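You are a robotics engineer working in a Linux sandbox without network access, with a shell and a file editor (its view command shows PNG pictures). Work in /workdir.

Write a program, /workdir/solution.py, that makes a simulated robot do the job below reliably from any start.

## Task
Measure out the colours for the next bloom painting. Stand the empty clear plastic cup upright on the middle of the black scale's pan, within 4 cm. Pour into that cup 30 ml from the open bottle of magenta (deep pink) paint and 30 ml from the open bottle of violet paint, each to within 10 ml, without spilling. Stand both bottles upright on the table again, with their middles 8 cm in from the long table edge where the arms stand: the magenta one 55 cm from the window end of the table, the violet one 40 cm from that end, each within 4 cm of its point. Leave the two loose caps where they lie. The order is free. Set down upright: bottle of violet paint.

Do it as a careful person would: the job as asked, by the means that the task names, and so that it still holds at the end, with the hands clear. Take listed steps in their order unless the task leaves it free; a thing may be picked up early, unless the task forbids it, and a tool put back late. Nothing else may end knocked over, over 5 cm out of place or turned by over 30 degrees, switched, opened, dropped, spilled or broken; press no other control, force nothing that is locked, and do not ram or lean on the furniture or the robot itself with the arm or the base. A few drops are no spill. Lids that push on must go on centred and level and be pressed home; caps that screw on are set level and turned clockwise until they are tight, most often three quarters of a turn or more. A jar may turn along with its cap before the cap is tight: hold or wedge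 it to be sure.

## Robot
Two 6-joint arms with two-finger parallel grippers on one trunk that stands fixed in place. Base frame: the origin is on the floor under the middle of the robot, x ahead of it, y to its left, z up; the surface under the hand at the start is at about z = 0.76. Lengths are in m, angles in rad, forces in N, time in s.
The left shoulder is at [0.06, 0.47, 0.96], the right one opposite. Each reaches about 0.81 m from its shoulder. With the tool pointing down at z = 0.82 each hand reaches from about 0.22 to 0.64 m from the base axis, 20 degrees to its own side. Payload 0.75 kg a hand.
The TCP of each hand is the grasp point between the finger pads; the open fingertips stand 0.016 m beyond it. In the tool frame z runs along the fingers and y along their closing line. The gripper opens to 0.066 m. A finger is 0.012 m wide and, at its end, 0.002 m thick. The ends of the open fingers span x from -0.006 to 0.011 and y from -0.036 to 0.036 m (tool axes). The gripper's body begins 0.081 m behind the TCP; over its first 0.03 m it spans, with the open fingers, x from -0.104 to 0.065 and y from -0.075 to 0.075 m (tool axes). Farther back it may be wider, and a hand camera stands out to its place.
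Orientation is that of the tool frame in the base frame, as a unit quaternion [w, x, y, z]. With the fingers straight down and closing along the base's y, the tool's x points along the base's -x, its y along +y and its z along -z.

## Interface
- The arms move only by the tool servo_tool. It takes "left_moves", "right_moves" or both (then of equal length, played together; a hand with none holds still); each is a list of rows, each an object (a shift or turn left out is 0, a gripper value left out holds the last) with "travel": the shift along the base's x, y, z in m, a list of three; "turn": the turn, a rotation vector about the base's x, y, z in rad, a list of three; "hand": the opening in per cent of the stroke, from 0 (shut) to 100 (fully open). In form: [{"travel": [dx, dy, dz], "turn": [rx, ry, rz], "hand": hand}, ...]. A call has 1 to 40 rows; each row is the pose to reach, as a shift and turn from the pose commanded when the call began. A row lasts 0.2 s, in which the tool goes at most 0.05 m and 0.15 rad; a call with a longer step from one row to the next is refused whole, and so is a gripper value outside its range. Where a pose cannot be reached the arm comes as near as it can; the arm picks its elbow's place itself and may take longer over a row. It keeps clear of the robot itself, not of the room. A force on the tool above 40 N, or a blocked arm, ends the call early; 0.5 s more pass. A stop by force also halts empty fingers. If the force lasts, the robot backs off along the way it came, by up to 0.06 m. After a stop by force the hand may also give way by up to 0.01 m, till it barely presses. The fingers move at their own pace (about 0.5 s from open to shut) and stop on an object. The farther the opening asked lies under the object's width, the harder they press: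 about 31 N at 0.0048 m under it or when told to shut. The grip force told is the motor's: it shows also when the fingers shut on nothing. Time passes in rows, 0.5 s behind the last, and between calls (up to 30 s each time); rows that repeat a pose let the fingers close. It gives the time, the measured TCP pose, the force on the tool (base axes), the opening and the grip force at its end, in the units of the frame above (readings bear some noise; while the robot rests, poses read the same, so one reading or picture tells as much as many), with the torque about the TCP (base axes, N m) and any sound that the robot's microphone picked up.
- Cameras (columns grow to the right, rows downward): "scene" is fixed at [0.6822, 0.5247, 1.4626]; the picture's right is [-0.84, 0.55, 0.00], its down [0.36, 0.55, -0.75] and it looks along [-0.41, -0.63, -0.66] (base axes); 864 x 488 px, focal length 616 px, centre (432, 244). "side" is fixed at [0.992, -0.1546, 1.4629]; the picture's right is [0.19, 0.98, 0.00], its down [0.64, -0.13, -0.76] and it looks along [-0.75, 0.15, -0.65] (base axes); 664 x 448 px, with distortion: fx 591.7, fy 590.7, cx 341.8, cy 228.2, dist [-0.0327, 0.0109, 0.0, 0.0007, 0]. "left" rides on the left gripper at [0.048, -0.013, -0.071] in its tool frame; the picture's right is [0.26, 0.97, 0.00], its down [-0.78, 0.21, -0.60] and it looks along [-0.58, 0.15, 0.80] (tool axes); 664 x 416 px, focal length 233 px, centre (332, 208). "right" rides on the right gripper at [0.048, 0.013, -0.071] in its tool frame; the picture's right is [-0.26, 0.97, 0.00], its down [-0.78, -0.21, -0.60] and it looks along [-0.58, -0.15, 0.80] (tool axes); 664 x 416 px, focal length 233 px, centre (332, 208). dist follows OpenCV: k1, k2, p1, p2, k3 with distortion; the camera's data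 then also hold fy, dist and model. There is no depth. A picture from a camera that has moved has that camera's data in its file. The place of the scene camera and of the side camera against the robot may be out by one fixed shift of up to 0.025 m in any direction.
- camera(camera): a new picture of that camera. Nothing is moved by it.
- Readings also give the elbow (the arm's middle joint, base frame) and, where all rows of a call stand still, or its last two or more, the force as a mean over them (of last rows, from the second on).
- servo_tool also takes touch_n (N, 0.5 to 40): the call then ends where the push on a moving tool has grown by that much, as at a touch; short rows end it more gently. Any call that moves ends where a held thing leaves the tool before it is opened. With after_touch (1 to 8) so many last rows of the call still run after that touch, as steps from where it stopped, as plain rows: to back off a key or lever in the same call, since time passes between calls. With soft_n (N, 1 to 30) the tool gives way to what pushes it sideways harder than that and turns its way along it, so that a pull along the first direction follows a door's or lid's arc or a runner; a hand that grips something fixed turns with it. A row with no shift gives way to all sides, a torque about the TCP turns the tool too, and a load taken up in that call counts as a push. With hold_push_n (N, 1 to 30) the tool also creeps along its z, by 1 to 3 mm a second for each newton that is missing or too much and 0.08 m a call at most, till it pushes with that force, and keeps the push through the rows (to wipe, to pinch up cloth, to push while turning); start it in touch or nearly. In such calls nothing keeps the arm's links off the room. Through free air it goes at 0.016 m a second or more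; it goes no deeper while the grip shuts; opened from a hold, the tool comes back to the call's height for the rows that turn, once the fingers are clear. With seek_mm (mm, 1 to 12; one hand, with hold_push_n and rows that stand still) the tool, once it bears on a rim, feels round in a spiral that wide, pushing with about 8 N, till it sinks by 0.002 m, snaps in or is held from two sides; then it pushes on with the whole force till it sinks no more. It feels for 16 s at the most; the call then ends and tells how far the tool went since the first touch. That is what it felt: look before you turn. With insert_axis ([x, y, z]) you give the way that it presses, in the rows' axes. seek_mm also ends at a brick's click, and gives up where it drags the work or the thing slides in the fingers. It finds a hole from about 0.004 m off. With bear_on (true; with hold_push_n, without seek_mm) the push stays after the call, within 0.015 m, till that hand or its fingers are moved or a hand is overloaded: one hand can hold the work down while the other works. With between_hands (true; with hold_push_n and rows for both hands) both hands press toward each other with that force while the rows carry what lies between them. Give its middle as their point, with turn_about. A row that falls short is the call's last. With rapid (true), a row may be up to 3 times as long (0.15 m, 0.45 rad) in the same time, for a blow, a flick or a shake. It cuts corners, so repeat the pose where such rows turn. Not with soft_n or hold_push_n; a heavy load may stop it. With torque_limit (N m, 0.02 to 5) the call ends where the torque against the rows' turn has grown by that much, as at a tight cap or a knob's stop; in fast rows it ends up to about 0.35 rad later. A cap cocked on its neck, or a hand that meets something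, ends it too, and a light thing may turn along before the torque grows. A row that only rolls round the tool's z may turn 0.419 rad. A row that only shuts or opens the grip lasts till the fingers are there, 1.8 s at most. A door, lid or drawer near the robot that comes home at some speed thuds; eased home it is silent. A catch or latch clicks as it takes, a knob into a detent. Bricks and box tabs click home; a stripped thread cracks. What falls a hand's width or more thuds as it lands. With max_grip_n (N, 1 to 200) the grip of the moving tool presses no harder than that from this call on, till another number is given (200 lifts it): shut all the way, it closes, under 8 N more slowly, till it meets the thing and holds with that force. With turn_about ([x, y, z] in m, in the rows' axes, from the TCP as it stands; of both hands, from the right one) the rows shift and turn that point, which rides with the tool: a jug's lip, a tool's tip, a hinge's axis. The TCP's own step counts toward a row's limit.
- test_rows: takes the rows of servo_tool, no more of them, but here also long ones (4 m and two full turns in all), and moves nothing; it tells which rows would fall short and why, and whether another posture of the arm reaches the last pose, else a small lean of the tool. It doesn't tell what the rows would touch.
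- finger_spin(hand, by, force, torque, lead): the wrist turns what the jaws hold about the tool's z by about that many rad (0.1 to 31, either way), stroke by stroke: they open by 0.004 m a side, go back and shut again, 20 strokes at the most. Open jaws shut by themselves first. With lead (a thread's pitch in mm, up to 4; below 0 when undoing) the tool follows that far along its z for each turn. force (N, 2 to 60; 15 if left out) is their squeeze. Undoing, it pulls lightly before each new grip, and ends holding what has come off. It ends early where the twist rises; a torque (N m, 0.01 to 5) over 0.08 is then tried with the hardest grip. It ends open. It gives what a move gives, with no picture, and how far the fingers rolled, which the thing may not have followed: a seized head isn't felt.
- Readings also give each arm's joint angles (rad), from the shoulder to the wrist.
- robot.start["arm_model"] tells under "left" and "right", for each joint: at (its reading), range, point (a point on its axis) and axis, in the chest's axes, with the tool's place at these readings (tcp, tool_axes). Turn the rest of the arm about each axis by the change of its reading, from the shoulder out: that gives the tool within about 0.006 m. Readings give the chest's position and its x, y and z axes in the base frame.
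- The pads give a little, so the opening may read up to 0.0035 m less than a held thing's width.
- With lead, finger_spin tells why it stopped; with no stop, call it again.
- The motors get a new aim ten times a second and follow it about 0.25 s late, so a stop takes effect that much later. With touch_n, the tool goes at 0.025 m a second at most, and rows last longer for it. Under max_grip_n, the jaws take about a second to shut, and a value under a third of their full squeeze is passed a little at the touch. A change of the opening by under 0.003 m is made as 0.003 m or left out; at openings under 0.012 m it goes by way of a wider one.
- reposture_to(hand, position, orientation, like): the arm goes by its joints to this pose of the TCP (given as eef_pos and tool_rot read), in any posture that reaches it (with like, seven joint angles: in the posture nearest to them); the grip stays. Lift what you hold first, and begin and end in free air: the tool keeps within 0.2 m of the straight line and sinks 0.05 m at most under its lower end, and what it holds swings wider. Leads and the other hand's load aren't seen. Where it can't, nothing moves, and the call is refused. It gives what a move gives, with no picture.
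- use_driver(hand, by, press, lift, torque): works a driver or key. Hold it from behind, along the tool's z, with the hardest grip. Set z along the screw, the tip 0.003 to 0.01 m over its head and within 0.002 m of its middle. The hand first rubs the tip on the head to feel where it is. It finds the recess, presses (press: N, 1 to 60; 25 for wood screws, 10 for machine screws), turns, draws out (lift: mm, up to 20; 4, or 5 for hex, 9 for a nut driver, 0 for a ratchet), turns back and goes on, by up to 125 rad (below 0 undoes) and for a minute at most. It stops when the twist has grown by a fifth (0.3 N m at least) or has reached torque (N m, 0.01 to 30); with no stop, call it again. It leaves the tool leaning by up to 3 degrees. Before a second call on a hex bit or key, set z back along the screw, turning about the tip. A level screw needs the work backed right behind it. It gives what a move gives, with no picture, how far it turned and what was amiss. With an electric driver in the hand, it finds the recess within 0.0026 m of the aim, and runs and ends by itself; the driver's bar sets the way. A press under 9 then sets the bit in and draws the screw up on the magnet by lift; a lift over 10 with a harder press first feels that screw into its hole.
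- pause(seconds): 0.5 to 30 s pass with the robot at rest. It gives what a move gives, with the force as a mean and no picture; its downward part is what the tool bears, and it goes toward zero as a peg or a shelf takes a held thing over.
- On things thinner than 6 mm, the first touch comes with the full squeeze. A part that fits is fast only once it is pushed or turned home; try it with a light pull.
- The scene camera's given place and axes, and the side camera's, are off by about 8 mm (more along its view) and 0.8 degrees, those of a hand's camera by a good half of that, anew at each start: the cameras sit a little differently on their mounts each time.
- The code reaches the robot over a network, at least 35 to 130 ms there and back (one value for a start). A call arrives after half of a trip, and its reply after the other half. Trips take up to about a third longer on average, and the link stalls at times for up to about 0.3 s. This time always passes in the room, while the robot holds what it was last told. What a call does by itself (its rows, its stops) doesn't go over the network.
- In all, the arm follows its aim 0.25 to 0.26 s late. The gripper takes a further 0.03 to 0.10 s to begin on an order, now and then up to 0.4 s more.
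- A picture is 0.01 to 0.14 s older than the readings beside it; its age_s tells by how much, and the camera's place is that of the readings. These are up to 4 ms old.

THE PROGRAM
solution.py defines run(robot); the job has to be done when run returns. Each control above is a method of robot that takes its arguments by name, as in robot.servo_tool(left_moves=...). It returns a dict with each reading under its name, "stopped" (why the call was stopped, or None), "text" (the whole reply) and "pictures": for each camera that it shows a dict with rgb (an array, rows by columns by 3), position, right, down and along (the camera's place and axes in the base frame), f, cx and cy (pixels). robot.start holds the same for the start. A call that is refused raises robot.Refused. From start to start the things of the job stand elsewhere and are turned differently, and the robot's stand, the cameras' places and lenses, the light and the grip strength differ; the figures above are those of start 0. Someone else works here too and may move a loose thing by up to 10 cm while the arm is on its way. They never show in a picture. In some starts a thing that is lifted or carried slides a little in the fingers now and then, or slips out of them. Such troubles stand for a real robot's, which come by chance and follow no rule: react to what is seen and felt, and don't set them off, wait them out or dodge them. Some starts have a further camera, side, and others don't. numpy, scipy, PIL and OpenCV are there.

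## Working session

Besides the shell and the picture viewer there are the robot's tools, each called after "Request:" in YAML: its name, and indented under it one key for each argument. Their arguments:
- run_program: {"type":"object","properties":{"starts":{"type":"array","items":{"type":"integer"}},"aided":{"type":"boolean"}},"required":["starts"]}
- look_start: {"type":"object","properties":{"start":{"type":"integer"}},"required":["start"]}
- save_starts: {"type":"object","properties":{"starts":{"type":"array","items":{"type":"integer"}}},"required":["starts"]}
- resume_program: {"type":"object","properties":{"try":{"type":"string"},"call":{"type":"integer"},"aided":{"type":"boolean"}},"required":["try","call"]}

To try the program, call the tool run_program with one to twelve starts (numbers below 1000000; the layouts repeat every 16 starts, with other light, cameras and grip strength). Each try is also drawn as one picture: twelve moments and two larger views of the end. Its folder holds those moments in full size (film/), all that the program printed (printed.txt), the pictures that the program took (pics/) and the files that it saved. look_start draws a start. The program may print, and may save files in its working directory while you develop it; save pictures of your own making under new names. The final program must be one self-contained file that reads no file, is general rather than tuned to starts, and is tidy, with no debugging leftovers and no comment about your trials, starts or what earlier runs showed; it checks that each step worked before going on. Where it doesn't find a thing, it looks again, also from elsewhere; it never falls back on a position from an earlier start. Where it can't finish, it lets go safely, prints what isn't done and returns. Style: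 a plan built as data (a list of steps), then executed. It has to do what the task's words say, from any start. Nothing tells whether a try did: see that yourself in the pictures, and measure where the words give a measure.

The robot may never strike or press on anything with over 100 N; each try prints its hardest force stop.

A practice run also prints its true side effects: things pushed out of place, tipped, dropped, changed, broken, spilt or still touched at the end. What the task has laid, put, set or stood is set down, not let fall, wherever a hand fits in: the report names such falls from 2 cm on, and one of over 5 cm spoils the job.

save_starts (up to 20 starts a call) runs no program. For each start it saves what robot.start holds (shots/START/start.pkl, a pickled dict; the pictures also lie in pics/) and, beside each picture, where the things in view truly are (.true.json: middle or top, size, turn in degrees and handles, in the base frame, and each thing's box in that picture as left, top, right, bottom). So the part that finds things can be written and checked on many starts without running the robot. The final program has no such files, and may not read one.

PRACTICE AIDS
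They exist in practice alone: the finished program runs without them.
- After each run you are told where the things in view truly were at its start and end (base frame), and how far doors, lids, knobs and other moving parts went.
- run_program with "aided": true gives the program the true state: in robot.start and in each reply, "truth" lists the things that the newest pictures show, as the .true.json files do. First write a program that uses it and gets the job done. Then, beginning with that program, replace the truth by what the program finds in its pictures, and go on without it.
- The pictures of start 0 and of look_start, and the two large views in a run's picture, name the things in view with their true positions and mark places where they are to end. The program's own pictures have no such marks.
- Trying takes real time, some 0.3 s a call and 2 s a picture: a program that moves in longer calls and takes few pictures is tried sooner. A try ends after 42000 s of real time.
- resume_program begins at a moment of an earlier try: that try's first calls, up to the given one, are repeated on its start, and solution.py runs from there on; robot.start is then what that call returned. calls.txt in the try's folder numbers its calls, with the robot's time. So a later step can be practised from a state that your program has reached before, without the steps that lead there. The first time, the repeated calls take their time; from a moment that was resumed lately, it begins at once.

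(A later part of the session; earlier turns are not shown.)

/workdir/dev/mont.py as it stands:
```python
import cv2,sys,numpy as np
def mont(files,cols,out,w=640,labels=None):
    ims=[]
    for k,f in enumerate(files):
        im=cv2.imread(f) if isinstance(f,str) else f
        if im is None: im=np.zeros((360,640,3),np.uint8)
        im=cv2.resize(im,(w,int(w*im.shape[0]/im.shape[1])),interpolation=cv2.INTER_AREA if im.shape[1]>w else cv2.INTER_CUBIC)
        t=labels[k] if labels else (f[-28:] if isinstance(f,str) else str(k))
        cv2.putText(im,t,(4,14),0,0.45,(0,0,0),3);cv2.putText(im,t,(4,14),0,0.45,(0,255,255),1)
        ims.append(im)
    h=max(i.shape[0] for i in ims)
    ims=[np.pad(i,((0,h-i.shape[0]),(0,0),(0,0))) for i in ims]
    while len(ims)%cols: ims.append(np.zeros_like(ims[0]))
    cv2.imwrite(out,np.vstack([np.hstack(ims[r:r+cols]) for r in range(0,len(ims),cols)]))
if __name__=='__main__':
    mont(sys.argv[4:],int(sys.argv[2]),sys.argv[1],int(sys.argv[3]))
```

```bash
cd /workdir && sed -n 800,1180p solution.py
```

```text
                if match > best:
                    best, self.camera, self.scale = match, camera, pose
            if best >= PLAIN:
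                break
        if best < LEGIBLE:
            raise Trouble("cannot read the scale")

    def scale_poses(self, view):
        freedom = self.eyes.freedom("scale", view)
        for sighting in track(view, "scale", self.eyes.where["scale"], 0.045, freedom):
            pose = fit(view, "scale", sighting.pose, freedom).pose
            yield pose
            yield fit(view, "scale", pose, doubt(0.02, 0.02, 3, 3), parts=SHAPES["scale"][1:]).pose

    def grams(self):
        """The weight shown, less the tare; of digits that look alike, those win that follow on from the last."""
        for _ in range(3):
            matches = read_display(self.eyes.view(self.camera), self.scale)
            if matches.max() >= LEGIBLE - 0.03:
                if self.last is not None:
                    matches[max(self.last - 3, 0):self.last + 10] += 0.015
                self.last = int(matches.argmax())
                if self.last < self.tare / 2:
                    raise Trouble("the cup is no longer on the scale")
                return self.last - self.tare
        raise Trouble("cannot read the scale any more")

    def steady_grams(self):
        """The weight once it has stood for longer than a jolt to the scale lasts."""
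        readings = []
        while len(readings) < 3 or (np.ptp(readings[-3:]) > 0 and len(readings) < 11):
            self.eyes.robot.pause(seconds=0.5)
            readings.append(self.grams())
        return int(np.median(readings[-5:]))


# ----------------------------------------------------------- moving the arms

FRICTION = np.array([0.003, 0.019, 0.0074, 0.003, 0.004, 0.003])    # rad by which a moving joint trails its order
SAG = np.array([0, 0.049, 0.010, 0.044, 0.029, 0])                  # rad for each metre of the hand's lever
BOTTLE_SAG = np.array([0, 0.005, 0.005, 0.018, 0.017, 0])
STRAIGHT_WRIST = 0.3                                 # nearer to straight than this, the servo cannot steer the wrist


def between(a, b, shares):
    shares = np.asarray(shares)[:, None]
    return Pose(a.p + shares * (b.p - a.p), turn(shares * turn_vector(b.R @ a.R.T)) @ a.R)


def distance_and_angle(a, b):
    return np.linalg.norm(b.p - a.p, axis=-1), np.linalg.norm(turn_vector(b.R @ np.swapaxes(a.R, -1, -2)), axis=-1)


class Arm:
    """One arm, steered by its joint angles with allowance for their friction and sag."""

    def __init__(self, robot, hand, readings):
        self.robot, self.hand, self.readings = robot, hand, readings
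        self.order = self.goal = self.joints
        self.lead, self.trim = np.zeros(6), np.zeros(6)
        self.in_step = False                         # whether order is what the robot itself holds as commanded
        self.load = None                             # the name of the thing held
        self.grasp = self.first_grasp = None         # its pose in the tool's frame: now, and when it was taken

    @property
    def joints(self):
        return joints_of(self.readings, self.hand)

    @property
    def pose(self):
        return tool_pose(self.readings, self.hand)

    @property
    def opening(self):
        return self.readings[self.hand + "_opening"]

    def spheres(self):
        return whole_arm_spheres(self.hand, self.joints, self.opening)

    def call(self, control, **arguments):
        try:
            reply = control(**arguments)
        except self.robot.Refused as refusal:
            raise Trouble(f"the {self.hand} arm refused a move: {refusal}")
        self.readings.update(reply)
        if reply["stopped"] or "out of reach" in reply["text"]:
            self.order = self.goal = self.joints
            self.in_step = False
            raise Trouble(f"the {self.hand} arm stopped short: {reply['stopped'] or 'out of reach'}")

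    def send(self, orders, opening=None, limits=(0.045, 0.14), **options):
        """Plays the joint orders as rows of the servo, splitting any step that is too long for one row."""
        steps = [self.order]
        for order in orders:
            distance, angle = distance_and_angle(forward(self.hand, steps[-1]), forward(self.hand, order))
            steps += list(np.linspace(steps[-1], order, int(max(distance / limits[0], angle / limits[1])) + 2)[1:])
        for first in range(1, len(steps), 40):
            base, poses = forward(self.hand, self.order), forward(self.hand, np.array(steps[first:first + 40]))
            rows = [{"travel": (p - base.p).tolist(), "turn": turn_vector(R @ base.R.T).tolist()}
                    for p, R in zip(*poses)]
            if opening is not None:
                rows[0]["hand"] = opening
            self.order = steps[first:first + 40][-1]
            self.call(self.robot.servo_tool, **{self.hand + "_moves": rows}, **options)

    def order_for(self, joints):
        self.lead = np.clip(self.lead + (joints - self.goal) / 0.002, -1, 1)
        self.goal = joints
        levers = (forward(self.hand, joints + 0.001 * np.eye(6)).p[:, 2] - forward(self.hand, joints).p[2]) / 0.001
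        return joints + levers * (SAG + BOTTLE_SAG * (self.load in PAINTS)) + FRICTION * self.lead + self.trim

    def follow(self, path, pace=1.0, opening=None):
        """Eases along a path of joint angles from where the arm is; pace 1 is 0.04 m or 0.12 rad a row at most."""
        if not np.isfinite(path).all() or np.abs(np.diff(path, axis=0)).max() > 1:
            raise Trouble(f"the {self.hand} arm cannot follow the way")
        distance, angle = distance_and_angle(forward(self.hand, path[:-1]), forward(self.hand, path[1:]))
        lengths = np.max([distance / 0.04, angle / 0.12, np.abs(np.diff(path, axis=0)).max(1) / 0.2], axis=0) / pace
        run = np.concatenate([[0], np.cumsum(lengths + 1e-9)])
        count = int(run[-1]) + 4
        at = np.cumsum(np.minimum(np.minimum(np.arange(1, count + 1), np.arange(count, 0, -1)), 4))
        self.goal = path[0]
        rows = np.column_stack([np.interp(at / at[-1] * run[-1], run, joint) for joint in path.T])
        self.send([self.order_for(joints) for joints in rows], opening)
        self.trim = np.clip(self.trim + 0.4 * (self.goal - self.joints) * (np.abs(self.lead) > 0.99), -0.025, 0.025)

    def swing(self, target, opening=None):
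        """Takes the empty hand to the target angles along a straight line of the joints."""
        if not self.in_step:
            self.reposture(self.joints)
        start = self.joints
        if start[4] * target[4] < 0:
            bends = np.sign(start[4]) * STRAIGHT_WRIST * np.array([1, -1])
            shares = np.clip((bends - start[4]) / (target[4] - start[4]), 0, 1)
            before, after = start + shares[:, None] * (target - start)
            self.follow(np.linspace(start, before, 20), opening=opening)
            self.reposture(after)
        self.follow(np.linspace(self.joints, target, 20), opening=opening)

    def reposture(self, joints):
        self.order = self.order_for(joints)
        pose = forward(self.hand, self.order)
        quaternion = np.roll(Rotation.from_matrix(pose.R).as_quat(), 1)
        self.call(self.robot.reposture_to, hand=self.hand, position=pose.p.tolist(), orientation=quaternion.tolist(),
                  like=np.insert(self.order, 2, 0).tolist())
        self.in_step = True

    def line(self, target, pace=0.4):
        self.follow(backward(self.hand, between(self.pose, target, np.linspace(0, 1, 20)), self.joints[4]), pace)

    def reach(self, target, pace=0.4):
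        """Goes straight to the target and makes good what friction leaves over."""
        for _ in range(3):
            self.line(target, pace)
            distance, angle = distance_and_angle(self.pose, target)
            if distance < 0.005 and angle < 0.035:
                break

    def roll(self, angle, per_row=0.4):
        """Turns the hand about its own axis with the last joint alone."""
        self.send([self.order_for(self.goal + np.eye(6)[5] * SIDE[self.hand] * angle)], limits=(0.045, per_row))

    def grip(self, opening, force=200):
        self.send([self.order] * 3, opening, max_grip_n=force)

    def touch_down(self, height):
        """Lowers the load, which hangs about that high, till the arm stays behind its goal because the load bears."""
        self.line(shifted(self.pose, -UP * max(height - 0.012, 0.004)), 0.25)
        start, lags = forward(self.hand, self.goal), []
        for depth in np.arange(0, 0.06, 0.004):
            goal = backward(self.hand, shifted(start, -UP * depth), self.joints[4])
            if depth:
                self.send([self.order_for(goal)])
            lags.append(self.pose.p[2] - forward(self.hand, goal).p[2])
            if lags[-1] > min(min(lags), 0.003) + 0.007:
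                return
        raise Trouble(f"the {self.load} found nothing to stand on")


# ------------------------------------------------------------------ planning

LOW_THINGS, CLUTTER = 0.02, 0.055                    # heights over the table: scale and caps, tools that lie about
BETWEEN_ARMS = 0.025                                 # further room, as neither arm is quite where it is read
CUP_SPHERES = np.array([[0, 0, 0.028, 0.034], [0, 0, 0.052, 0.038]])
BOTTLE_SPHERES = np.array([[0, 0, 0.024, 0.029], [0, 0, 0.06, 0.027], [0, 0, 0.098, 0.028], [0, 0, 0.135, 0.017]])
LOAD_SPHERES = {"cup": CUP_SPHERES, **dict.fromkeys(PAINTS, BOTTLE_SPHERES)}
Room = namedtuple("Room", "floor wall posts spheres")


def gaps(room, spheres):
    """How far each sphere stays from everything in the room."""
    x, y, z, radius = np.moveaxis(spheres, -1, 0)
    beside = np.hypot(x[..., None] - room.posts[:, 0], y[..., None] - room.posts[:, 1]) - room.posts[:, 2]
    posts = np.hypot(np.maximum(beside, 0), np.maximum(z[..., None] - room.posts[:, 3], 0)).min(-1)
    others = np.linalg.norm(spheres[..., None, :3] - room.spheres[:, :3], axis=-1) - room.spheres[:, 3]
    others = others.min(-1, initial=1.0) - BETWEEN_ARMS
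    platform = np.hypot(np.maximum(x - PLATFORM_FRONT, 0), np.maximum(z - PLATFORM_TOP, 0))
    return np.min([z - room.floor, y - room.wall, posts, others, platform], axis=0) - radius


def margins(hand, joints, room, opening, load=None, may_straighten=False):
    """How much is to spare in each respect at each posture: 1 is plenty and 0 is nothing."""
    spheres = arm_spheres(hand, joints, opening)
    if load is not None:
        spheres = np.concatenate([spheres, moved_spheres(forward(hand, joints), load)], axis=-2)
    bend = np.abs(joints[..., 4:5])
    parts = [(gaps(room, spheres) - 0.005) / 0.035, np.minimum(joints - JOINT_LOW, JOINT_HIGH - joints) / 0.3 - 0.2,
             (joints[..., 2:3] - 0.55) / 0.4, (1.85 - bend) / 0.3, (bend - STRAIGHT_WRIST) / 0.3 + 2 * may_straighten]
    return np.nan_to_num(np.concatenate(parts, axis=-1), nan=-9)


def strain(spare):
    """How awkward each posture is; 100 and more where it cannot be taken."""
    return (np.clip(1 - spare, 0, None) ** 2).sum(-1) + 100 * (spare.min(-1) < 0)


def is_free(hand, joints, room, opening, load=None):
    """Whether a posture can be taken without touching anything, however near to the table it comes."""
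    return margins(hand, joints, room._replace(floor=TABLE_Z), opening, load).min() > -0.15


def easiest_way(ways, spare_of):
    """Of paths of joint angles that share their ends, the one that is short and has most to spare."""
    best, least = None, math.inf
    for way in ways:
        steps = np.linalg.norm(np.diff(way, axis=0) * [1.5, 1.5, 1.2, 0.5, 0.7, 0.4], axis=1)
        if steps.max() < 0.5 and steps.sum() < least:
            spare = spare_of(way)
            cost = (steps * (1 + strain(np.maximum(spare, 0))[1:])).sum()
            if cost < least and (spare >= np.minimum(np.minimum(spare[0], spare[-1]) - 0.1, 0)).all():
                best, least = way, cost
    return best


def swing_way(arm, target, room):
    """A way for the empty hand: straight lines of the joints, by one point between."""
    start, random = arm.joints, np.random.default_rng(0)
    detours = random.normal(size=(200, 6)) * np.linspace(0, 0.7, 200)[:, None] * [0.6, 0.6, 0.6, 1, 1, 1]
    middles = [q for q in (start + target) / 2 + detours if abs(q[4]) > STRAIGHT_WRIST + 0.1]
    middles += [start + share * (target - start) for share in (0.02, 0.98)]
    ways = [np.vstack([np.linspace(start, q, 20), np.linspace(q, target, 20)[1:]]) for q in middles[::-1]]
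    way = easiest_way(ways, lambda way: margins(arm.hand, way, room, FULL_OPENING, may_straighten=True))
    if way is None:
        raise Trouble(f"there is no free way for the {arm.hand} hand")
    return [target] if np.abs(way[19] - np.linspace(start, target, 51)).max(1).min() < 0.08 else [way[19], target]


def carry_way(arm, target, room):
    """A way for the loaded hand: straight lines of the tool by one pose between, with the load never tipped far."""
    start, random, shares = arm.pose, np.random.default_rng(0), np.linspace(0, 1, 20)
    halfway = between(start, target, [0.5])
    ways = []
    for spread in np.linspace(0, 1, 200):
        x, y, z, yaw = random.normal(size=4) * spread * [0.09, 0.09, 0.09, 0.7]
        middle = Pose(halfway.p[0] + [x, y, abs(z)], about(2, yaw) @ halfway.R[0])
        legs = Pose(*map(np.concatenate, zip(between(start, middle, shares), between(middle, target, shares[1:]))))
        uprightness = (legs.R @ arm.grasp.R)[:, 2, 2]
        if uprightness.min() > min(uprightness[0], uprightness[-1]) - 0.02:
            ways.append(backward(arm.hand, legs, arm.joints[4]))
    load = moved_spheres(arm.grasp, LOAD_SPHERES[arm.load])
    way = easiest_way(ways, lambda way: margins(arm.hand, way, room, arm.opening, load))
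    if way is None or not is_free(arm.hand, way[-1], room, arm.opening, load):
        raise Trouble(f"there is no free way to carry the {arm.load}")
    return way


def pointing(yaw, pitch):
    """The tool's axes when it points that way, pitched down, with the fingers side by side."""
    return about(2, yaw) @ about(1, pitch) @ WRIST_TO_TOOL


# ---------------------------------------------------------------- the steps

# Holds are tool poses in the thing's frame, each with a cost. Bend is the side to which the wrist is bent.
# The hand looks from each standoff, and from the last it must be lined up to within slack before it closes in.
Grip = namedtuple("Grip", "holds bend opening force widths standoffs slack lift")
CUP_WALL = Pose(np.array([0.032, 0, 0.055]), about(1, math.radians(8)) @ pointing(math.pi / 2, math.pi / 2))
CUP_GRIP = Grip(holds=[(CUP_WALL, 0), (Pose(CUP_WALL.p, CUP_WALL.R @ about(2, math.pi)), 0)],
                bend=1, opening=60, force=10, widths=(0.0012, 0.012),
                standoffs=(0.1, 0.07, 0.045), slack=(0.01, 0.008, 0.014), lift=0.085)
BOTTLE_GRIP = Grip(holds=[(Pose(np.array([0, 0, 0.07]), pointing(0, math.radians(pitch))), cost)
                          for pitch, cost in ((26, 0), (34, 0.5), (42, 2))],
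                   bend=-1, opening=100, force=200, widths=(0.04, 0.056),
                   standoffs=(0.095, 0.07, 0.045), slack=(0.008, 0.004, 0.008), lift=0.09)
GRIPS = {"cup": CUP_GRIP, **dict.fromkeys(PAINTS, BOTTLE_GRIP)}
IN_FINGERS = {"cup": 0.4, **dict.fromkeys(PAINTS, 0.22)}            # least score of a thing between the fingers
HIGHEST_HOLD = 0.088                                 # over a bottle's foot
NECK_WIDTHS = (0.015, 0.04)                          # the opening where a bottle has sunk to its shoulder or neck
OVER_BOTTLES = BOTTLE_HEIGHT + 0.05
SPINS = np.radians(np.arange(0, 360, 7.5))
LOOKOUTS = [(0.28, 0.21, 1.1, 88), (0.3, 0.34, 1.08, 80), (0.34, 0.15, 1.1, 75)]      # x, y outward, z, pitch

MOUTH = np.array([0, 0, BOTTLE_HEIGHT])
MOUTH_OVER_RIM, MOUTH_SHORT = 0.055, 0.006           # the mouth of a level bottle, from the middle of the cup's rim
POISED, FIRST_TILT, LAST_TILT = np.radians([45, 66, 108])
POURING_PITCHES = {10: 0, 17: 0, 24: 1}              # of the hand in degrees, each with a cost
ROLL_STEP, ROLL_BACK = math.radians(1.7), 0.39


def spun(pose, spins):
    """The pose turned about the vertical through its own origin by each of the angles."""
    return Pose(np.broadcast_to(pose.p, np.shape(spins) + (3,)), about(2, spins) @ pose.R)


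def backed(pose, distance):
    return Pose(pose.p - distance * pose.R[..., 2], pose.R)


def rolled(pose, angle):
    return Pose(pose.p, pose.R @ about(2, angle))


def righted(pose):
    """The least turn that brings the pose's z upright, applied to its axes."""
    axis = np.cross(pose.R[:, 2], UP)
    return turn(unit(axis) * math.atan2(np.linalg.norm(axis), pose.R[2, 2])) @ pose.R


def holds_load(arm):
    return arm.load is not None and GRIPS[arm.load].widths[0] < arm.opening < GRIPS[arm.load].widths[1]


def tilt_of(pose):
    return math.acos(np.clip(pose.R[2, 2], -1, 1))


class Job:
    """What is known and done so far, and the steps that a plan can name."""

    def __init__(self, robot):
        self.robot, self.readings = robot, dict(robot.start)
        self.arms = {hand: Arm(robot, hand, self.readings) for hand in SIDE}
        self.eyes = Eyes(robot, self.arms)
        self.where = self.eyes.where
        self.poured, self.weight_before = dict.fromkeys(PAINTS, 0), {}
        self.taken_from, self.lookout = {}, 0

    def room(self, arm, without=(), floor=CLUTTER):
        """What an arm has to keep clear of."""
        sizes = {"cup": (CUP_RIM, CUP_HEIGHT), **dict.fromkeys(PAINTS, (BOTTLE_RADIUS, BOTTLE_HEIGHT))}
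        posts = [[*self.where[name].p[:2], radius, self.where[name].p[2] + height]
                 for name, (radius, height) in sizes.items() if name not in without and self.eyes.stands(name)]
        other = self.other(arm)
        spheres = other.spheres()
        if other.load:
            spheres = np.vstack([spheres, moved_spheres(chain(other.pose, other.grasp), LOAD_SPHERES[other.load])])
        wall = self.eyes.corner.p[1] + 0.04 if self.eyes.corner else -1.0
        return Room(TABLE_Z + floor, wall, np.vstack([ROBOT_POSTS] + posts), spheres)

    def other(self, arm):
        return self.arms["left" if arm.hand == "right" else "right"]

    def holder(self, name):
        return next(arm for arm in self.arms.values() if arm.load == name)

    def travel(self, arm, target, opening, floor=CLUTTER):
        if arm.load:
            raise Trouble(f"the {arm.hand} hand still holds the {arm.load}")
        room = self.room(arm, floor=floor)
        if not is_free(arm.hand, target, room, FULL_OPENING * opening / 100):
            raise Trouble(f"there is no room for the {arm.hand} hand where it is to go")
        for joints in swing_way(arm, target, room):
            arm.swing(joints, opening)

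    def retire(self, arm, floor=CLUTTER):
        """Takes an empty hand to the lookout in turn, or to the next one that is free."""
        for x, y, z, pitch in np.roll(LOOKOUTS, -self.lookout, axis=0):
            lookout = Pose(np.array([x, -SIDE[arm.hand] * y, z]), pointing(0, math.radians(pitch)))
            target = backward(arm.hand, lookout, 1)
            if is_free(arm.hand, target, self.room(arm), FULL_OPENING):
                break
        if np.abs(arm.joints - target).max() > 0.1 or arm.opening < 0.9 * FULL_OPENING:
            self.travel(arm, target, 100, floor)

    def goal(self, name):
        """Where a thing is to stand; a bottle leaves a finger's breadth to the scale."""
        if name == "cup":
            return standing(*placed(self.where["scale"], PAN))
        spot = placed(self.eyes.corner, [FROM_EDGE, FROM_END[name], 0])
        spots = spot + grid(ticks(0.015, 0.003), ticks(0.015, 0.003), [0])
        crowding = [max(self.eyes.inside_scale(standing(*p)) + BOTTLE_RADIUS + 0.03, 0) for p in spots]
        return standing(*spots[np.argmin(2 * np.array(crowding) + np.linalg.norm(spots - spot, axis=1))])
```

```bash
cd /workdir && sed -n 1180,1588p solution.py
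```

```text
        return standing(*spots[np.argmin(2 * np.array(crowding) + np.linalg.norm(spots - spot, axis=1))])

    def in_place(self, name):
        if not (self.eyes.corner and self.eyes.stands(name)):
            return False
        return apart(self.where[name], self.goal(name)) < TOLERANCES[name]

    # Looking round

    def survey(self):
        """Finds the things and the table's corner, from other lookouts if need be."""
        names = missing = ["scale", "magenta", "violet", "cup", "edge"]
        if not self.eyes.mount:
            for hand in SIDE:
                self.eyes.view(hand)
        for _ in LOOKOUTS:
            for arm in self.arms.values():
                self.retire(arm)
            views = [self.eyes.view(camera) for camera in self.eyes.fixed + list(SIDE)]
            unseen = self.eyes.locate(names, views, thorough=True)
            missing = [name for name in missing if name in unseen]
            if not self.eyes.corner and "edge" not in unseen and "scale" not in unseen:
                self.eyes.measure_table(views)
            if self.eyes.corner and set(missing) <= {"edge"}:
                return
            self.lookout += 1
        raise Trouble("cannot see the " + (", ".join(missing) or "window end of the table"))

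    def glance(self):
        """Notes where the standing things are now."""
        self.eyes.locate([name for name in ("scale", *LOOSE) if not self.eyes.is_held(name)], self.onlookers())

    def onlookers(self):
        empty_hands = [hand for hand, arm in self.arms.items() if not arm.load]
        return [self.eyes.view(camera) for camera in self.eyes.fixed + empty_hands]

    # Taking and setting down

    def stances(self, arm, name, place, hold):
        """The strain of having the hand on a thing at this place, backed off from it and lifted, for each spin."""
        grip = GRIPS[name]
        at = chain(spun(place, SPINS), hold)
        poses = [at, backed(at, grip.standoffs[0] / 2), backed(at, grip.standoffs[0]), shifted(at, UP * grip.lift)]
        floor = LOW_THINGS if name in PAINTS and not arm.load else 0        # a hold once taken has to do
        room = self.room(arm, [name], floor)._replace(spheres=np.zeros((0, 4)))
        opening = FULL_OPENING * grip.opening / 100
        postures = [backward(arm.hand, pose, grip.bend) for pose in poses]
        return np.mean([strain(margins(arm.hand, joints, room, opening)) for joints in postures], axis=0)

    def choose_hold(self, name):
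        """The arm and the hold with which a thing is best taken, and later set down."""
        grip, places, choices = GRIPS[name], (self.where[name], self.goal(name)), []
        for arm in self.arms.values():
            for hold, cost in grip.holds:
                taking, setting = (self.stances(arm, name, place, hold) for place in places)
                first, last = (backward(arm.hand, chain(spun(place, SPINS), hold), grip.bend) for place in places)
                turning = np.nan_to_num(np.abs(first[:, None] - last)[..., 3:].sum(-1))
                twisting = np.nan_to_num(np.abs(first[:, 3::2]).sum(1))
                costs = cost + taking + (setting + 0.2 * turning).min(1) + 0.1 * twisting
                choices.append((costs.min(), arm, chain(standing(0, 0, 0, SPINS[costs.argmin()]), hold)))
        cost, arm, hold = min(choices, key=lambda choice: choice[0])
        if cost >= 25:
            raise Trouble(f"no hand can get at the {name}")
        return arm, hold

    def pick(self, name):
        self.glance()
        grip, (arm, hold) = GRIPS[name], self.choose_hold(name)
        self.retire(self.other(arm))
        ready = backed(chain(self.where[name], hold), grip.standoffs[0])
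        self.travel(arm, backward(arm.hand, ready, grip.bend), grip.opening)
        self.close_in(arm, name, hold)
        arm.load, self.taken_from[name] = name, self.where[name]
        arm.grip(0, grip.force)
        self.check_hold(arm)
        arm.line(shifted(arm.pose, UP * grip.lift))
        self.check_firm(arm)

    def close_in(self, arm, name, hold):
        """Brings the open fingers round a thing, steering by the hand's own camera."""
        grip, thing = GRIPS[name], self.where[name]
        for standoff, nearer in zip(grip.standoffs, grip.standoffs[1:] + (0,)):
            for _ in range(5):
                seen = self.eyes.seen_ahead(arm, name, thing)
                if seen is None:
                    self.withdraw(arm)
                    del self.where[name]
                    raise Trouble(f"the {name} is not where it was")
                thing = chain(arm.pose, seen)
                if (np.abs(backed(chain(seen, hold), standoff).p) < (0.025 if nearer else grip.slack)).all():
                    break
                arm.reach(backed(chain(thing, hold), standoff))
            else:
                raise Trouble(f"the hand does not line up with the {name}")
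            arm.reach(backed(chain(thing, hold), nearer))
        score, grasp = between_fingers(self.eyes.view(arm.hand), name, inverse(hold), 0.012)
        if score < IN_FINGERS[name]:
            raise Trouble(f"the {name} is not between the fingers")
        aside = (grasp.p - inverse(hold).p) * [0, 1, 0]
        if abs(aside[1]) > grip.slack[1]:
            arm.reach(shifted(arm.pose, arm.pose.R @ aside))
        arm.grasp = arm.first_grasp = shifted(grasp, -aside)

    def check_hold(self, arm):
        """Makes sure that the load is still held, and notes how it lies between the fingers now."""
        if not holds_load(arm):
            raise Trouble(f"the {arm.load} is not held")
        view = self.eyes.view(arm.hand)
        score, grasp = between_fingers(view, arm.load, arm.first_grasp, 0.004)
        if score >= IN_FINGERS[arm.load]:
            arm.grasp = grasp
        return view

    def check_firm(self, arm):
        """Makes sure that the load has not slid so far that another slide would lose it."""
        self.check_hold(arm)
        if arm.load in PAINTS and inverse(arm.grasp).p[2] > HIGHEST_HOLD:
            raise Trouble(f"the {arm.load} has slid in the fingers")

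    def sight_load(self, arm, names=()):
        """The load's true pose, and which of the names are not to be seen."""
        own, views = self.check_hold(arm), self.onlookers()
        if arm.load == "cup":
            unseen = self.eyes.locate(["scale"], [own] + views)
            self.where["cup"] = chain(self.eyes.true_tool(own), arm.grasp)
        else:
            self.eyes.expect_load(arm, views)
            unseen = self.eyes.locate(["scale", *names, arm.load], views)
        return self.where[arm.load], unseen

    @staticmethod
    def shift_load(arm, now, wanted):
        """Moves the hand so that its load, now truly at one pose, comes to the other."""
        arm.reach(chain(chain(wanted, inverse(now)), arm.pose))

    def place(self, name):
        self.set_down(self.holder(name), lambda: self.goal(name))

    def carry(self, arm, place):
        """Brings the load upright over a place, turned as suits the arm."""
        name, grip, hold = arm.load, GRIPS[arm.load], inverse(arm.grasp)
        costs = self.stances(arm, name, place, hold)
        targets = chain(spun(shifted(place, UP * grip.lift), SPINS), hold)
        costs += 0.2 * np.nan_to_num(np.abs(backward(arm.hand, targets, grip.bend) - arm.joints)[:, 3:].sum(1))
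        if costs.min() >= 25 or not self.eyes.has_room(name, place):
            raise Trouble(f"there is no room to set the {name} down")
        arm.follow(carry_way(arm, Pose(targets.p[costs.argmin()], targets.R[costs.argmin()]), self.room(arm)), 0.6)

    def set_down(self, arm, spot):
        """Stands the load on the place that spot gives; it is asked anew after every look."""
        name = arm.load
        self.glance()
        self.retire(self.other(arm))
        self.carry(arm, spot())
        now, _ = self.sight_load(arm)
        for _ in range(3):
            self.shift_load(arm, now, Pose(spot().p + UP * 0.028, righted(now)))
            now, unseen = self.sight_load(arm)
            if apart(now, spot()) < 0.009 and tilt_of(now) < (0.07 if name in PAINTS else 0.15):
                break
        if name in unseen or tilt_of(now) > 0.25:
            raise Trouble(f"the {name} is not seen to hang upright")
        arm.touch_down(now.p[2] - spot().p[2])
        self.where[name] = standing(*now.p[:2], spot().p[2])
        self.release(arm)

    @staticmethod
    def release(arm):
        grip, arm.load = GRIPS[arm.load], None
        arm.grip(grip.opening)
        arm.line(backed(arm.pose, grip.standoffs[0]))

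    # After trouble

    def recover(self):
        """Frees the hands after a step has failed."""
        self.lookout += 1
        for arm in self.arms.values():
            with contextlib.suppress(Trouble):
                arm.call(self.robot.pause, seconds=0.5)
                if holds_load(arm):
                    self.unload(arm)
                elif arm.load or arm.pose.p[2] < TABLE_Z + OVER_BOTTLES:
                    self.withdraw(arm)

    def withdraw(self, arm):
        """Draws a hand back, up and away from a failed hold; a bottle that hangs by its neck is first let down."""
        if arm.load in PAINTS and NECK_WIDTHS[0] < arm.opening <= NECK_WIDTHS[1]:
            arm.touch_down(arm.pose.p[2] - TABLE_Z - BOTTLE_HEIGHT)
        arm.grip(GRIPS[arm.load].opening if arm.load else min(100 * arm.opening / FULL_OPENING, 100))
        arm.load = None
        arm.line(backed(arm.pose, 0.06))
        arm.line(shifted(arm.pose, UP * max(TABLE_Z + OVER_BOTTLES - arm.pose.p[2], 0)))
        self.retire(arm, BOTTLE_HEIGHT)

    def unload(self, arm):
        """Sets a load down at its goal or where it was taken from, at the nearer of the two if it can."""
        name = arm.load
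        spots = [lambda: self.goal(name), lambda: self.taken_from[name]]
        near, far = sorted(spots, key=lambda spot: apart(spot(), arm.pose))
        arm.line(shifted(arm.pose, UP * 0.02))
        self.check_hold(arm)
        try:
            self.set_down(arm, near)
        except Trouble:
            if not holds_load(arm):
                raise
            self.set_down(arm, far)

    def give_up(self):
        """Stands any load on the nearest free place, by the readings alone, and takes the hands away."""
        for arm in self.arms.values():
            with contextlib.suppress(Trouble):
                if holds_load(arm):
                    self.carry(arm, self.free_place(arm))
                    arm.touch_down(GRIPS[arm.load].lift)
                    self.release(arm)
                self.retire(arm)

    def free_place(self, arm):
        """The nearest place within reach at which the load stands clear of the other things and of any edge."""
        standers = [self.where[name] for name in LOOSE if self.eyes.stands(name)]
        for shift in sorted(grid(ticks(0.2, 0.02), ticks(0.2, 0.02), [0]), key=np.linalg.norm):
            place = self.eyes.settled(arm.load, shifted(chain(arm.pose, arm.grasp), shift))
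            edges = abs(self.eyes.inside_scale(place)), chain(inverse(self.eyes.corner), place).p[0]
            is_clear = min(edges) > 0.035 and all(apart(stander, place) > 0.08 for stander in standers)
            if is_clear and self.stances(arm, arm.load, place, inverse(arm.grasp)).min() < 10:
                return place
        raise Trouble(f"there is no free place for the {arm.load}")

    # Pouring

    def pouring_pose(self, grasp, axes, roll):
        """The tool's pose, before it rolls, from which that roll brings the mouth over the cup."""
        level = axes @ about(2, roll)
        way = unit((level @ grasp.R[:, 2]) * [1, 1, 0])
        mouth = self.where["cup"].p + UP * (CUP_HEIGHT + MOUTH_OVER_RIM) - MOUTH_SHORT * way
        return Pose(mouth - level @ placed(grasp, MOUTH), axes)

    @staticmethod
    def roll_for(grasp, axes, sense, tilt):
        """The roll from these axes, in that sense, at which the bottle is tipped that far."""
        rolls = sense * np.radians(np.arange(0, 150))
        return np.interp(tilt, np.maximum.accumulate(np.arccos((axes @ about(2, rolls) @ grasp.R)[:, 2, 2])), rolls)

    def choose_pour(self, arm):
        """The axes and the sense of roll for the pour, and the joint angles from which the other hand watches."""
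        room, choices = self.room(arm, floor=LOW_THINGS)._replace(spheres=np.zeros((0, 4))), []
        for yaw, pitch, sense in grid(SPINS, list(POURING_PITCHES), [-1, 1]):
            axes = pointing(yaw, math.radians(pitch))
            rolls = self.roll_for(arm.grasp, axes, sense, np.array([POISED, FIRST_TILT, math.pi / 2, LAST_TILT]))
            joints = backward(arm.hand, rolled(self.pouring_pose(arm.grasp, axes, rolls[2]), rolls), -1)
            if np.abs(np.diff(joints, axis=0)).max() < 1:
                cost = strain(margins(arm.hand, joints, room, arm.opening)).mean() + POURING_PITCHES[pitch]
                cost += (sense == SIDE[arm.hand]) + 0.1 * np.abs(joints[0] - arm.joints)[3:].sum()
                choices.append((cost, axes, sense, joints))
        for cost, axes, sense, joints in sorted(choices, key=lambda choice: choice[0])[:8]:
            watch = self.choose_watch(arm, joints) if cost < 25 else None
            if watch is not None:
                return axes, sense, watch
        raise Trouble(f"there is no way to pour the {arm.load} and watch the scale")

    def choose_watch(self, pourer, postures):
        """Joint angles at which the other hand's camera sees the display, the cup and the bottle."""
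        arm, scale, random, count = self.other(pourer), self.where["scale"], np.random.default_rng(self.lookout), 12000
        bottles = chain(forward(pourer.hand, postures), pourer.grasp)
        level = Pose(bottles.p[2], bottles.R[2])
        display = placed(scale, DISPLAY + grid([-0.013, 0.013], [-0.031, 0.031], [0]))
        cup = placed(self.where["cup"], rings([(CUP_FOOT, 0), (CUP_RIM, CUP_HEIGHT)])[::12])
        bottle = placed(level, [[0, 0, z] for z in (BOTTLE_HEIGHT, 0.13, 0.11, 0.04, 0.01)])
        points = np.vstack([display, cup, bottle, placed(scale, grid([-0.1, 0.1], [-0.08, 0.08], [PAN[2]]))])
        weights = np.repeat([2, 0.5, 1, 0.4], [4, 6, 5, 4])

        focus = (display.mean(0) + 2 * bottle[0]) / 3
        bearing, rise, reach, twist = random.uniform([0, 0.35, 0.2, 0], [math.tau, 1.2, 0.36, math.tau], (count, 4)).T
        toward = about(2, bearing) @ about(1, rise) @ WRIST_TO_TOOL @ about(2, twist)
        axes = toward @ about(0, random.uniform(-0.7, -0.1, count)) @ about(1, random.uniform(-0.6, 0.6, count))
        camera = Pose(focus - reach[:, None] * toward[..., 2], axes)
        mount = self.eyes.camera_in_tool(arm.hand)
        joints = backward(arm.hand, chain(camera, inverse(mount)), 1)

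        lens = View(arm.hand, self.robot.start["pictures"][arm.hand])
        lens.pose = standing(0, 0, 0)
        pixels = lens.project((points - camera.p[:, None]) @ camera.R)
        clear = np.minimum(pixels, lens.size - pixels).min(-1)
        for hull in both_fingers(FINGER_HULL, 0):
            clear = np.minimum(clear, -depth_inside(convex_outline(lens.project(placed(inverse(mount), hull))), pixels))
        fair = np.flatnonzero((clear[:, :4].min(1) > 25) & (joints > JOINT_LOW).all(1) & (joints < JOINT_HIGH).all(1))
        eyes, joints, clear = camera.p[fair], joints[fair], clear[fair]

        hands = arm_spheres(pourer.hand, postures[[0, 2]], pourer.opening).reshape(-1, 4)
        loads = moved_spheres(bottles, LOAD_SPHERES[pourer.load]).reshape(-1, 4)
        standers = [moved_spheres(self.where[name], LOAD_SPHERES[name]) for name in PAINTS if name != pourer.load]
        open_view = sight_gaps(eyes, points, np.vstack([hands[len(hands) // 2:]] + standers))
        standers.append(moved_spheres(self.where["cup"], CUP_SPHERES))
        open_view[:, :4] = sight_gaps(eyes, display, np.vstack([hands, loads] + standers))
        unseen = (1 - np.clip(clear / 40, 0, 1) * np.clip(open_view / 0.02 + 0.2, 0, 1)) @ weights
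        sight = eyes - display.mean(0)
        coarseness = (sight ** 2).sum(1) / np.maximum(sight[:, 2], 0.01)
        room = self.room(arm)._replace(spheres=np.vstack([hands, loads]) + [0, 0, 0, 0.01])
        costs = unseen + 6 * coarseness + strain(margins(arm.hand, joints, room, 0))
        costs += 0.15 * np.abs(joints - arm.joints).sum(1) + 100 * (open_view[:, :4].min(1) < 0.008)
        return joints[costs.argmin()] if costs.min(initial=100) < 100 else None

    def pour(self, name):
        arm = self.holder(name)
        self.glance()
        if not self.in_place("cup"):
            raise Trouble("the cup is not on the middle of the pan")
        axes, sense, watch = self.choose_pour(arm)

        def stance(tilt):
            pose = self.pouring_pose(arm.grasp, axes, self.roll_for(arm.grasp, axes, sense, math.pi / 2))
            return rolled(pose, self.roll_for(arm.grasp, axes, sense, tilt))

        arm.follow(carry_way(arm, shifted(stance(POISED), UP * 0.03), self.room(arm)), 0.6)
        poised = arm.pose
        self.check_firm(arm)
        self.travel(self.other(arm), watch, 0)
        try:
            for tries in range(6):
                now, unseen = self.sight_load(arm, ["cup"])
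                if unseen or not self.in_place("cup"):
                    raise Trouble("cannot see the bottle over the cup on the pan")
                wanted = chain(stance(FIRST_TILT), arm.grasp)
                if np.linalg.norm(placed(wanted, MOUTH) - placed(now, MOUTH)) < 0.007 + 0.001 * tries:
                    true_axes = now.R @ arm.grasp.R.T
                    return self.dose(arm, sense, abs(self.roll_for(arm.grasp, true_axes, sense, LAST_TILT)))
                self.shift_load(arm, now, wanted)
            raise Trouble("the bottle does not come to rest over the cup")
        finally:
            if holds_load(arm):
                arm.line(poised)

    def dose(self, arm, sense, roll_left):
        """Lets paint run till the scale shows the dose; if it settles short of that, goes on where it left off."""
        paint, gauge = arm.load, Gauge(self.eyes, [self.other(arm).hand] + self.eyes.fixed)
        grams = gauge.steady_grams()
        if grams < LEAST_TARE:
            raise Trouble("the scale does not show the cup's weight")
        gauge.tare = self.weight_before.setdefault(paint, grams)
        self.poured[paint], onward = grams - gauge.tare, 0
        while not self.is_dosed(paint):
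            if roll_left < 0:
                raise Trouble(f"only {self.poured[paint]} g of {paint} came out")
            try:
                arm.roll(sense * onward, per_row=0.06)
                roll_left = self.trickle(arm, sense, roll_left, gauge, [self.poured[paint]])
            finally:
                arm.roll(-sense * ROLL_BACK)
            earlier, self.poured[paint] = self.poured[paint], gauge.steady_grams()
            step = ROLL_STEP if self.poured[paint] < earlier + 2 else 0
            onward, roll_left = ROLL_BACK + step, roll_left - step

    @staticmethod
    def trickle(arm, sense, roll_left, gauge, weights):
        """Tips the bottle a step farther whenever the flow flags, till the paint under way will make up the dose."""
        since_step = 0
        while weights[-1] + min(weights[-1] - weights[-5:][0], 5) < DOSE:
            patience = 8 if any(weights) else 1
            if since_step >= patience and weights[-1] - weights[-patience] < 2:
                if roll_left < 0 or weights[-1] >= DOSE - 3:
                    break
                arm.roll(sense * ROLL_STEP)
                roll_left, since_step = roll_left - ROLL_STEP, 0
            if not holds_load(arm):
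                raise Trouble(f"the {arm.load} is not held")
            weights.append(gauge.grams())
            since_step += 1
        return roll_left

    def is_dosed(self, paint):
        return self.poured[paint] >= DOSE - SHORTFALL


# ------------------------------------------------------------------ the plan

ROUNDS = 12                                          # of looking, planning and doing


def make_plan(job):
    """The steps that are still to be done."""
    plan = []
    if not job.in_place("cup"):
        plan += [("pick", "cup"), ("place", "cup")]
    for paint in PAINTS:
        if not job.is_dosed(paint):
            plan += [("pick", paint), ("pour", paint), ("place", paint)]
        elif not job.in_place(paint):
            plan += [("pick", paint), ("place", paint)]
    return plan


def run(robot):
    job = Job(robot)
    for _ in range(ROUNDS):
        try:
            job.survey()
            plan = make_plan(job)
            if not plan:
                print("Done:", ", ".join(f"{grams} g of {paint}" for paint, grams in job.poured.items()), "in the cup.")
                return
            for action, name in plan:
                getattr(job, action)(name)
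        except Trouble as trouble:
            print(f"Trouble: {trouble}.")
            job.recover()
    job.give_up()
    print("Not done:", ", ".join(f"{action} the {name}" for action, name in make_plan(job)) or "the last check")
```

```bash
cd /workdir && cat dev/common.py && cat dev/t46.py && ls runs/043_start616 && ls runs/043_start616/film && ls runs/043_start616/pics | tail -12
```

```text
import pickle,json,glob,sys,time,os
sys.path.insert(0,'/workdir/dev')
for f in sorted(glob.glob('/workdir/src/p*.py')): exec(compile(open(f).read(),f,'exec'))
from mont import mont
np.set_printoptions(suppress=True,linewidth=200,precision=3)
def start(i): return pickle.load(open(f'/workdir/shots/{i}/start.pkl','rb'))
def truth(i):
    i%=16; th={}
    for k in range(i,40,16):
      for f in glob.glob(f'/workdir/shots/{k}/pics/*.true.json'):
        for t in json.load(open(f))['things']: th[t['name']]=t
    o={n:standing(*th[m]['centre'][:2]) for n,m in [('cup','mixing cup'),('scale','paint scale'),('violet','bottle of violet paint'),('magenta','bottle of magenta paint')]}
    o['table']=standing(th['front of the table']['top'][0]-0.13,-0.64); return o
def pic(path):
    d=json.load(open(path.replace('.png','.json'))); d['rgb']=cv2.imread(path)[:,:,::-1].copy(); return d
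def draw(view,sightings,k=3,crop=True,pad=15,shapes={}):
    im=cv2.resize(view.rgb[:,:,::-1],None,fx=k,fy=k,interpolation=cv2.INTER_CUBIC); allp=[]
    for s in sightings:
        for o in outlines(view,shapes.get(s.name) or SHAPES[s.name],s.pose):
            for u in view.project(placed(s.pose,o.points)):
                if abs(u).max()<3000: cv2.circle(im,tuple(((u+.5)*k).astype(int)),1,(0,255,0),-1); allp.append(u)
        for u in s.pixels: cv2.circle(im,tuple(((u+.5)*k).astype(int)),1,(0,0,255),-1)
    if crop and allp:
        a=np.clip(np.min(allp,0)-pad,0,view.size-20);b=np.clip(np.max(allp,0)+pad,20,view.size); c=(a+b)/2; h=(b-a).max()/2
        im=cv2.getRectSubPix(im,(int(2*h*k),int(2*h*k)),tuple(c*k))
    return im
class Run:
    def __init__(s,k):
        s.dir=glob.glob('/workdir/runs/%03d_start%s'%(int(k.split(':')[0]),k.split(':')[1]))[0]; s.log=pickle.load(open(s.dir+'/log.pkl','rb'))
        cams=[l[0] for l in s.log if l[1]=='camera']; fs=sorted(glob.glob(s.dir+'/pics/*.png'),key=lambda f:int(os.path.basename(f).split('_')[0]))
        s.file=dict(zip(cams,fs[len(fs)-len(cams):])); s.meta={l[0]:l[3] for l in s.log if l[1]=='view'}
        s.reply={l[0]:l[4] for l in s.log if l[1] not in('view','follow','ocr')}
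    def view(s,n):
        f=s.file[n]; v=View(f.split('_')[-1][:-4],pic(f)); m=s.meta[n]
        v.pose=Pose(*m['pose']); v.tool=m['tool'] and Pose(*m['tool']); v.blockers=m['blockers']; v.covers=m['covers']
        if v.tool: v.opening=[r for k,r in s.reply.items() if k<n and 'left_opening' in r or k==n and 0][-1][v.name+'_opening'] if n>3 else .066
        return v
    def where(s,n): return {k:Pose(*p) for k,p in s.meta[n]['where'].items()}
    def held(s,n,h): a,b=s.meta[n]['held'][h]; return a,b and Pose(*b)
exec(open('/workdir/dev/common.py').read())
import types
D='/workdir/runs/041_start526/pics/'
S=standing(0.41,0.103); E=Eyes.__new__(Eyes); E.where={'scale':S}; E.arms={}; G=Gauge.__new__(Gauge); G.eyes=E
V=[]
for n in (607,653,657,658,659,660,814,906):
    f=glob.glob(D+'%03d_*.png'%n)[0]; v=View(f.split('_')[-1][:-4],pic(f)); V.append((n,v,list(G.scale_poses(v))))
for THREE_DIGITS in (1,.96,.94,.92,.9,.88):
    display_texts.cache_clear(); out=[]
    for n,v,ps in V:
        m=max((read_display(v,p) for p in ps),key=np.max); out.append(f'{m.argmax()}:{m.max():.2f}')
    print(THREE_DIGITS,out)
THREE_DIGITS=1; display_texts.cache_clear(); new=display_texts()
ns={}; exec(open('/workdir/dev/solution_039.py').read(),ns); print('largest change of the old templates',np.abs(ns['display_texts']()-new).max())
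calls.txt
film
film.png
pics
printed.txt
solution.py
00_0s.png
01_33s.png
02_54s.png
03_74s.png
04_103s.png
05_140s.png
06_170s.png
07_216s.png
08_268s.png
09_288s.png
10_333s.png
11_354s.png
473_side.json
473_side.png
474_right.json
474_right.png
486_scene.json
486_scene.png
487_side.json
487_side.png
488_left.json
488_left.png
489_right.json
489_right.png
```

```bash
cd /workdir && for d in runs/042_start622 runs/043_*; do echo "== $d"; cat $d/printed.txt; done; ls runs/043_start616/*.txt runs/043_start616/*.json 2>/dev/null
```

```text
== runs/042_start622
Done: 34 g of violet, 33 g of magenta in the cup.
== runs/043_start608
Done: 35 g of violet, 34 g of magenta in the cup.
== runs/043_start610
Done: 35 g of violet, 35 g of magenta in the cup.
== runs/043_start612
Done: 36 g of violet, 35 g of magenta in the cup.
== runs/043_start613
Trouble: the magenta has slid in the fingers.
Done: 35 g of violet, 35 g of magenta in the cup.
== runs/043_start614
Done: 35 g of violet, 34 g of magenta in the cup.
== runs/043_start616
Trouble: the cup is not where it was.
Trouble: the right arm stopped short: stopped in row 5 (right hand): the force on the tool passed its limit at 40 N (the readings are from after the stop); the commanded pose is now the measured one.
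Done: 35 g of violet, 34 g of magenta in the cup.
== runs/043_start617
Done: 34 g of violet, 34 g of magenta in the cup.
== runs/043_start619
Done: 35 g of violet, 33 g of magenta in the cup.
== runs/043_start620
Trouble: cannot see the bottle over the cup on the pan.
Done: 35 g of violet, 34 g of magenta in the cup.
== runs/043_start621
Done: 34 g of violet, 34 g of magenta in the cup.
== runs/043_start623
Done: 35 g of violet, 34 g of magenta in the cup.
== runs/043_start625
Done: 34 g of violet, 34 g of magenta in the cup.
runs/043_start616/calls.txt
runs/043_start616/printed.txt
```

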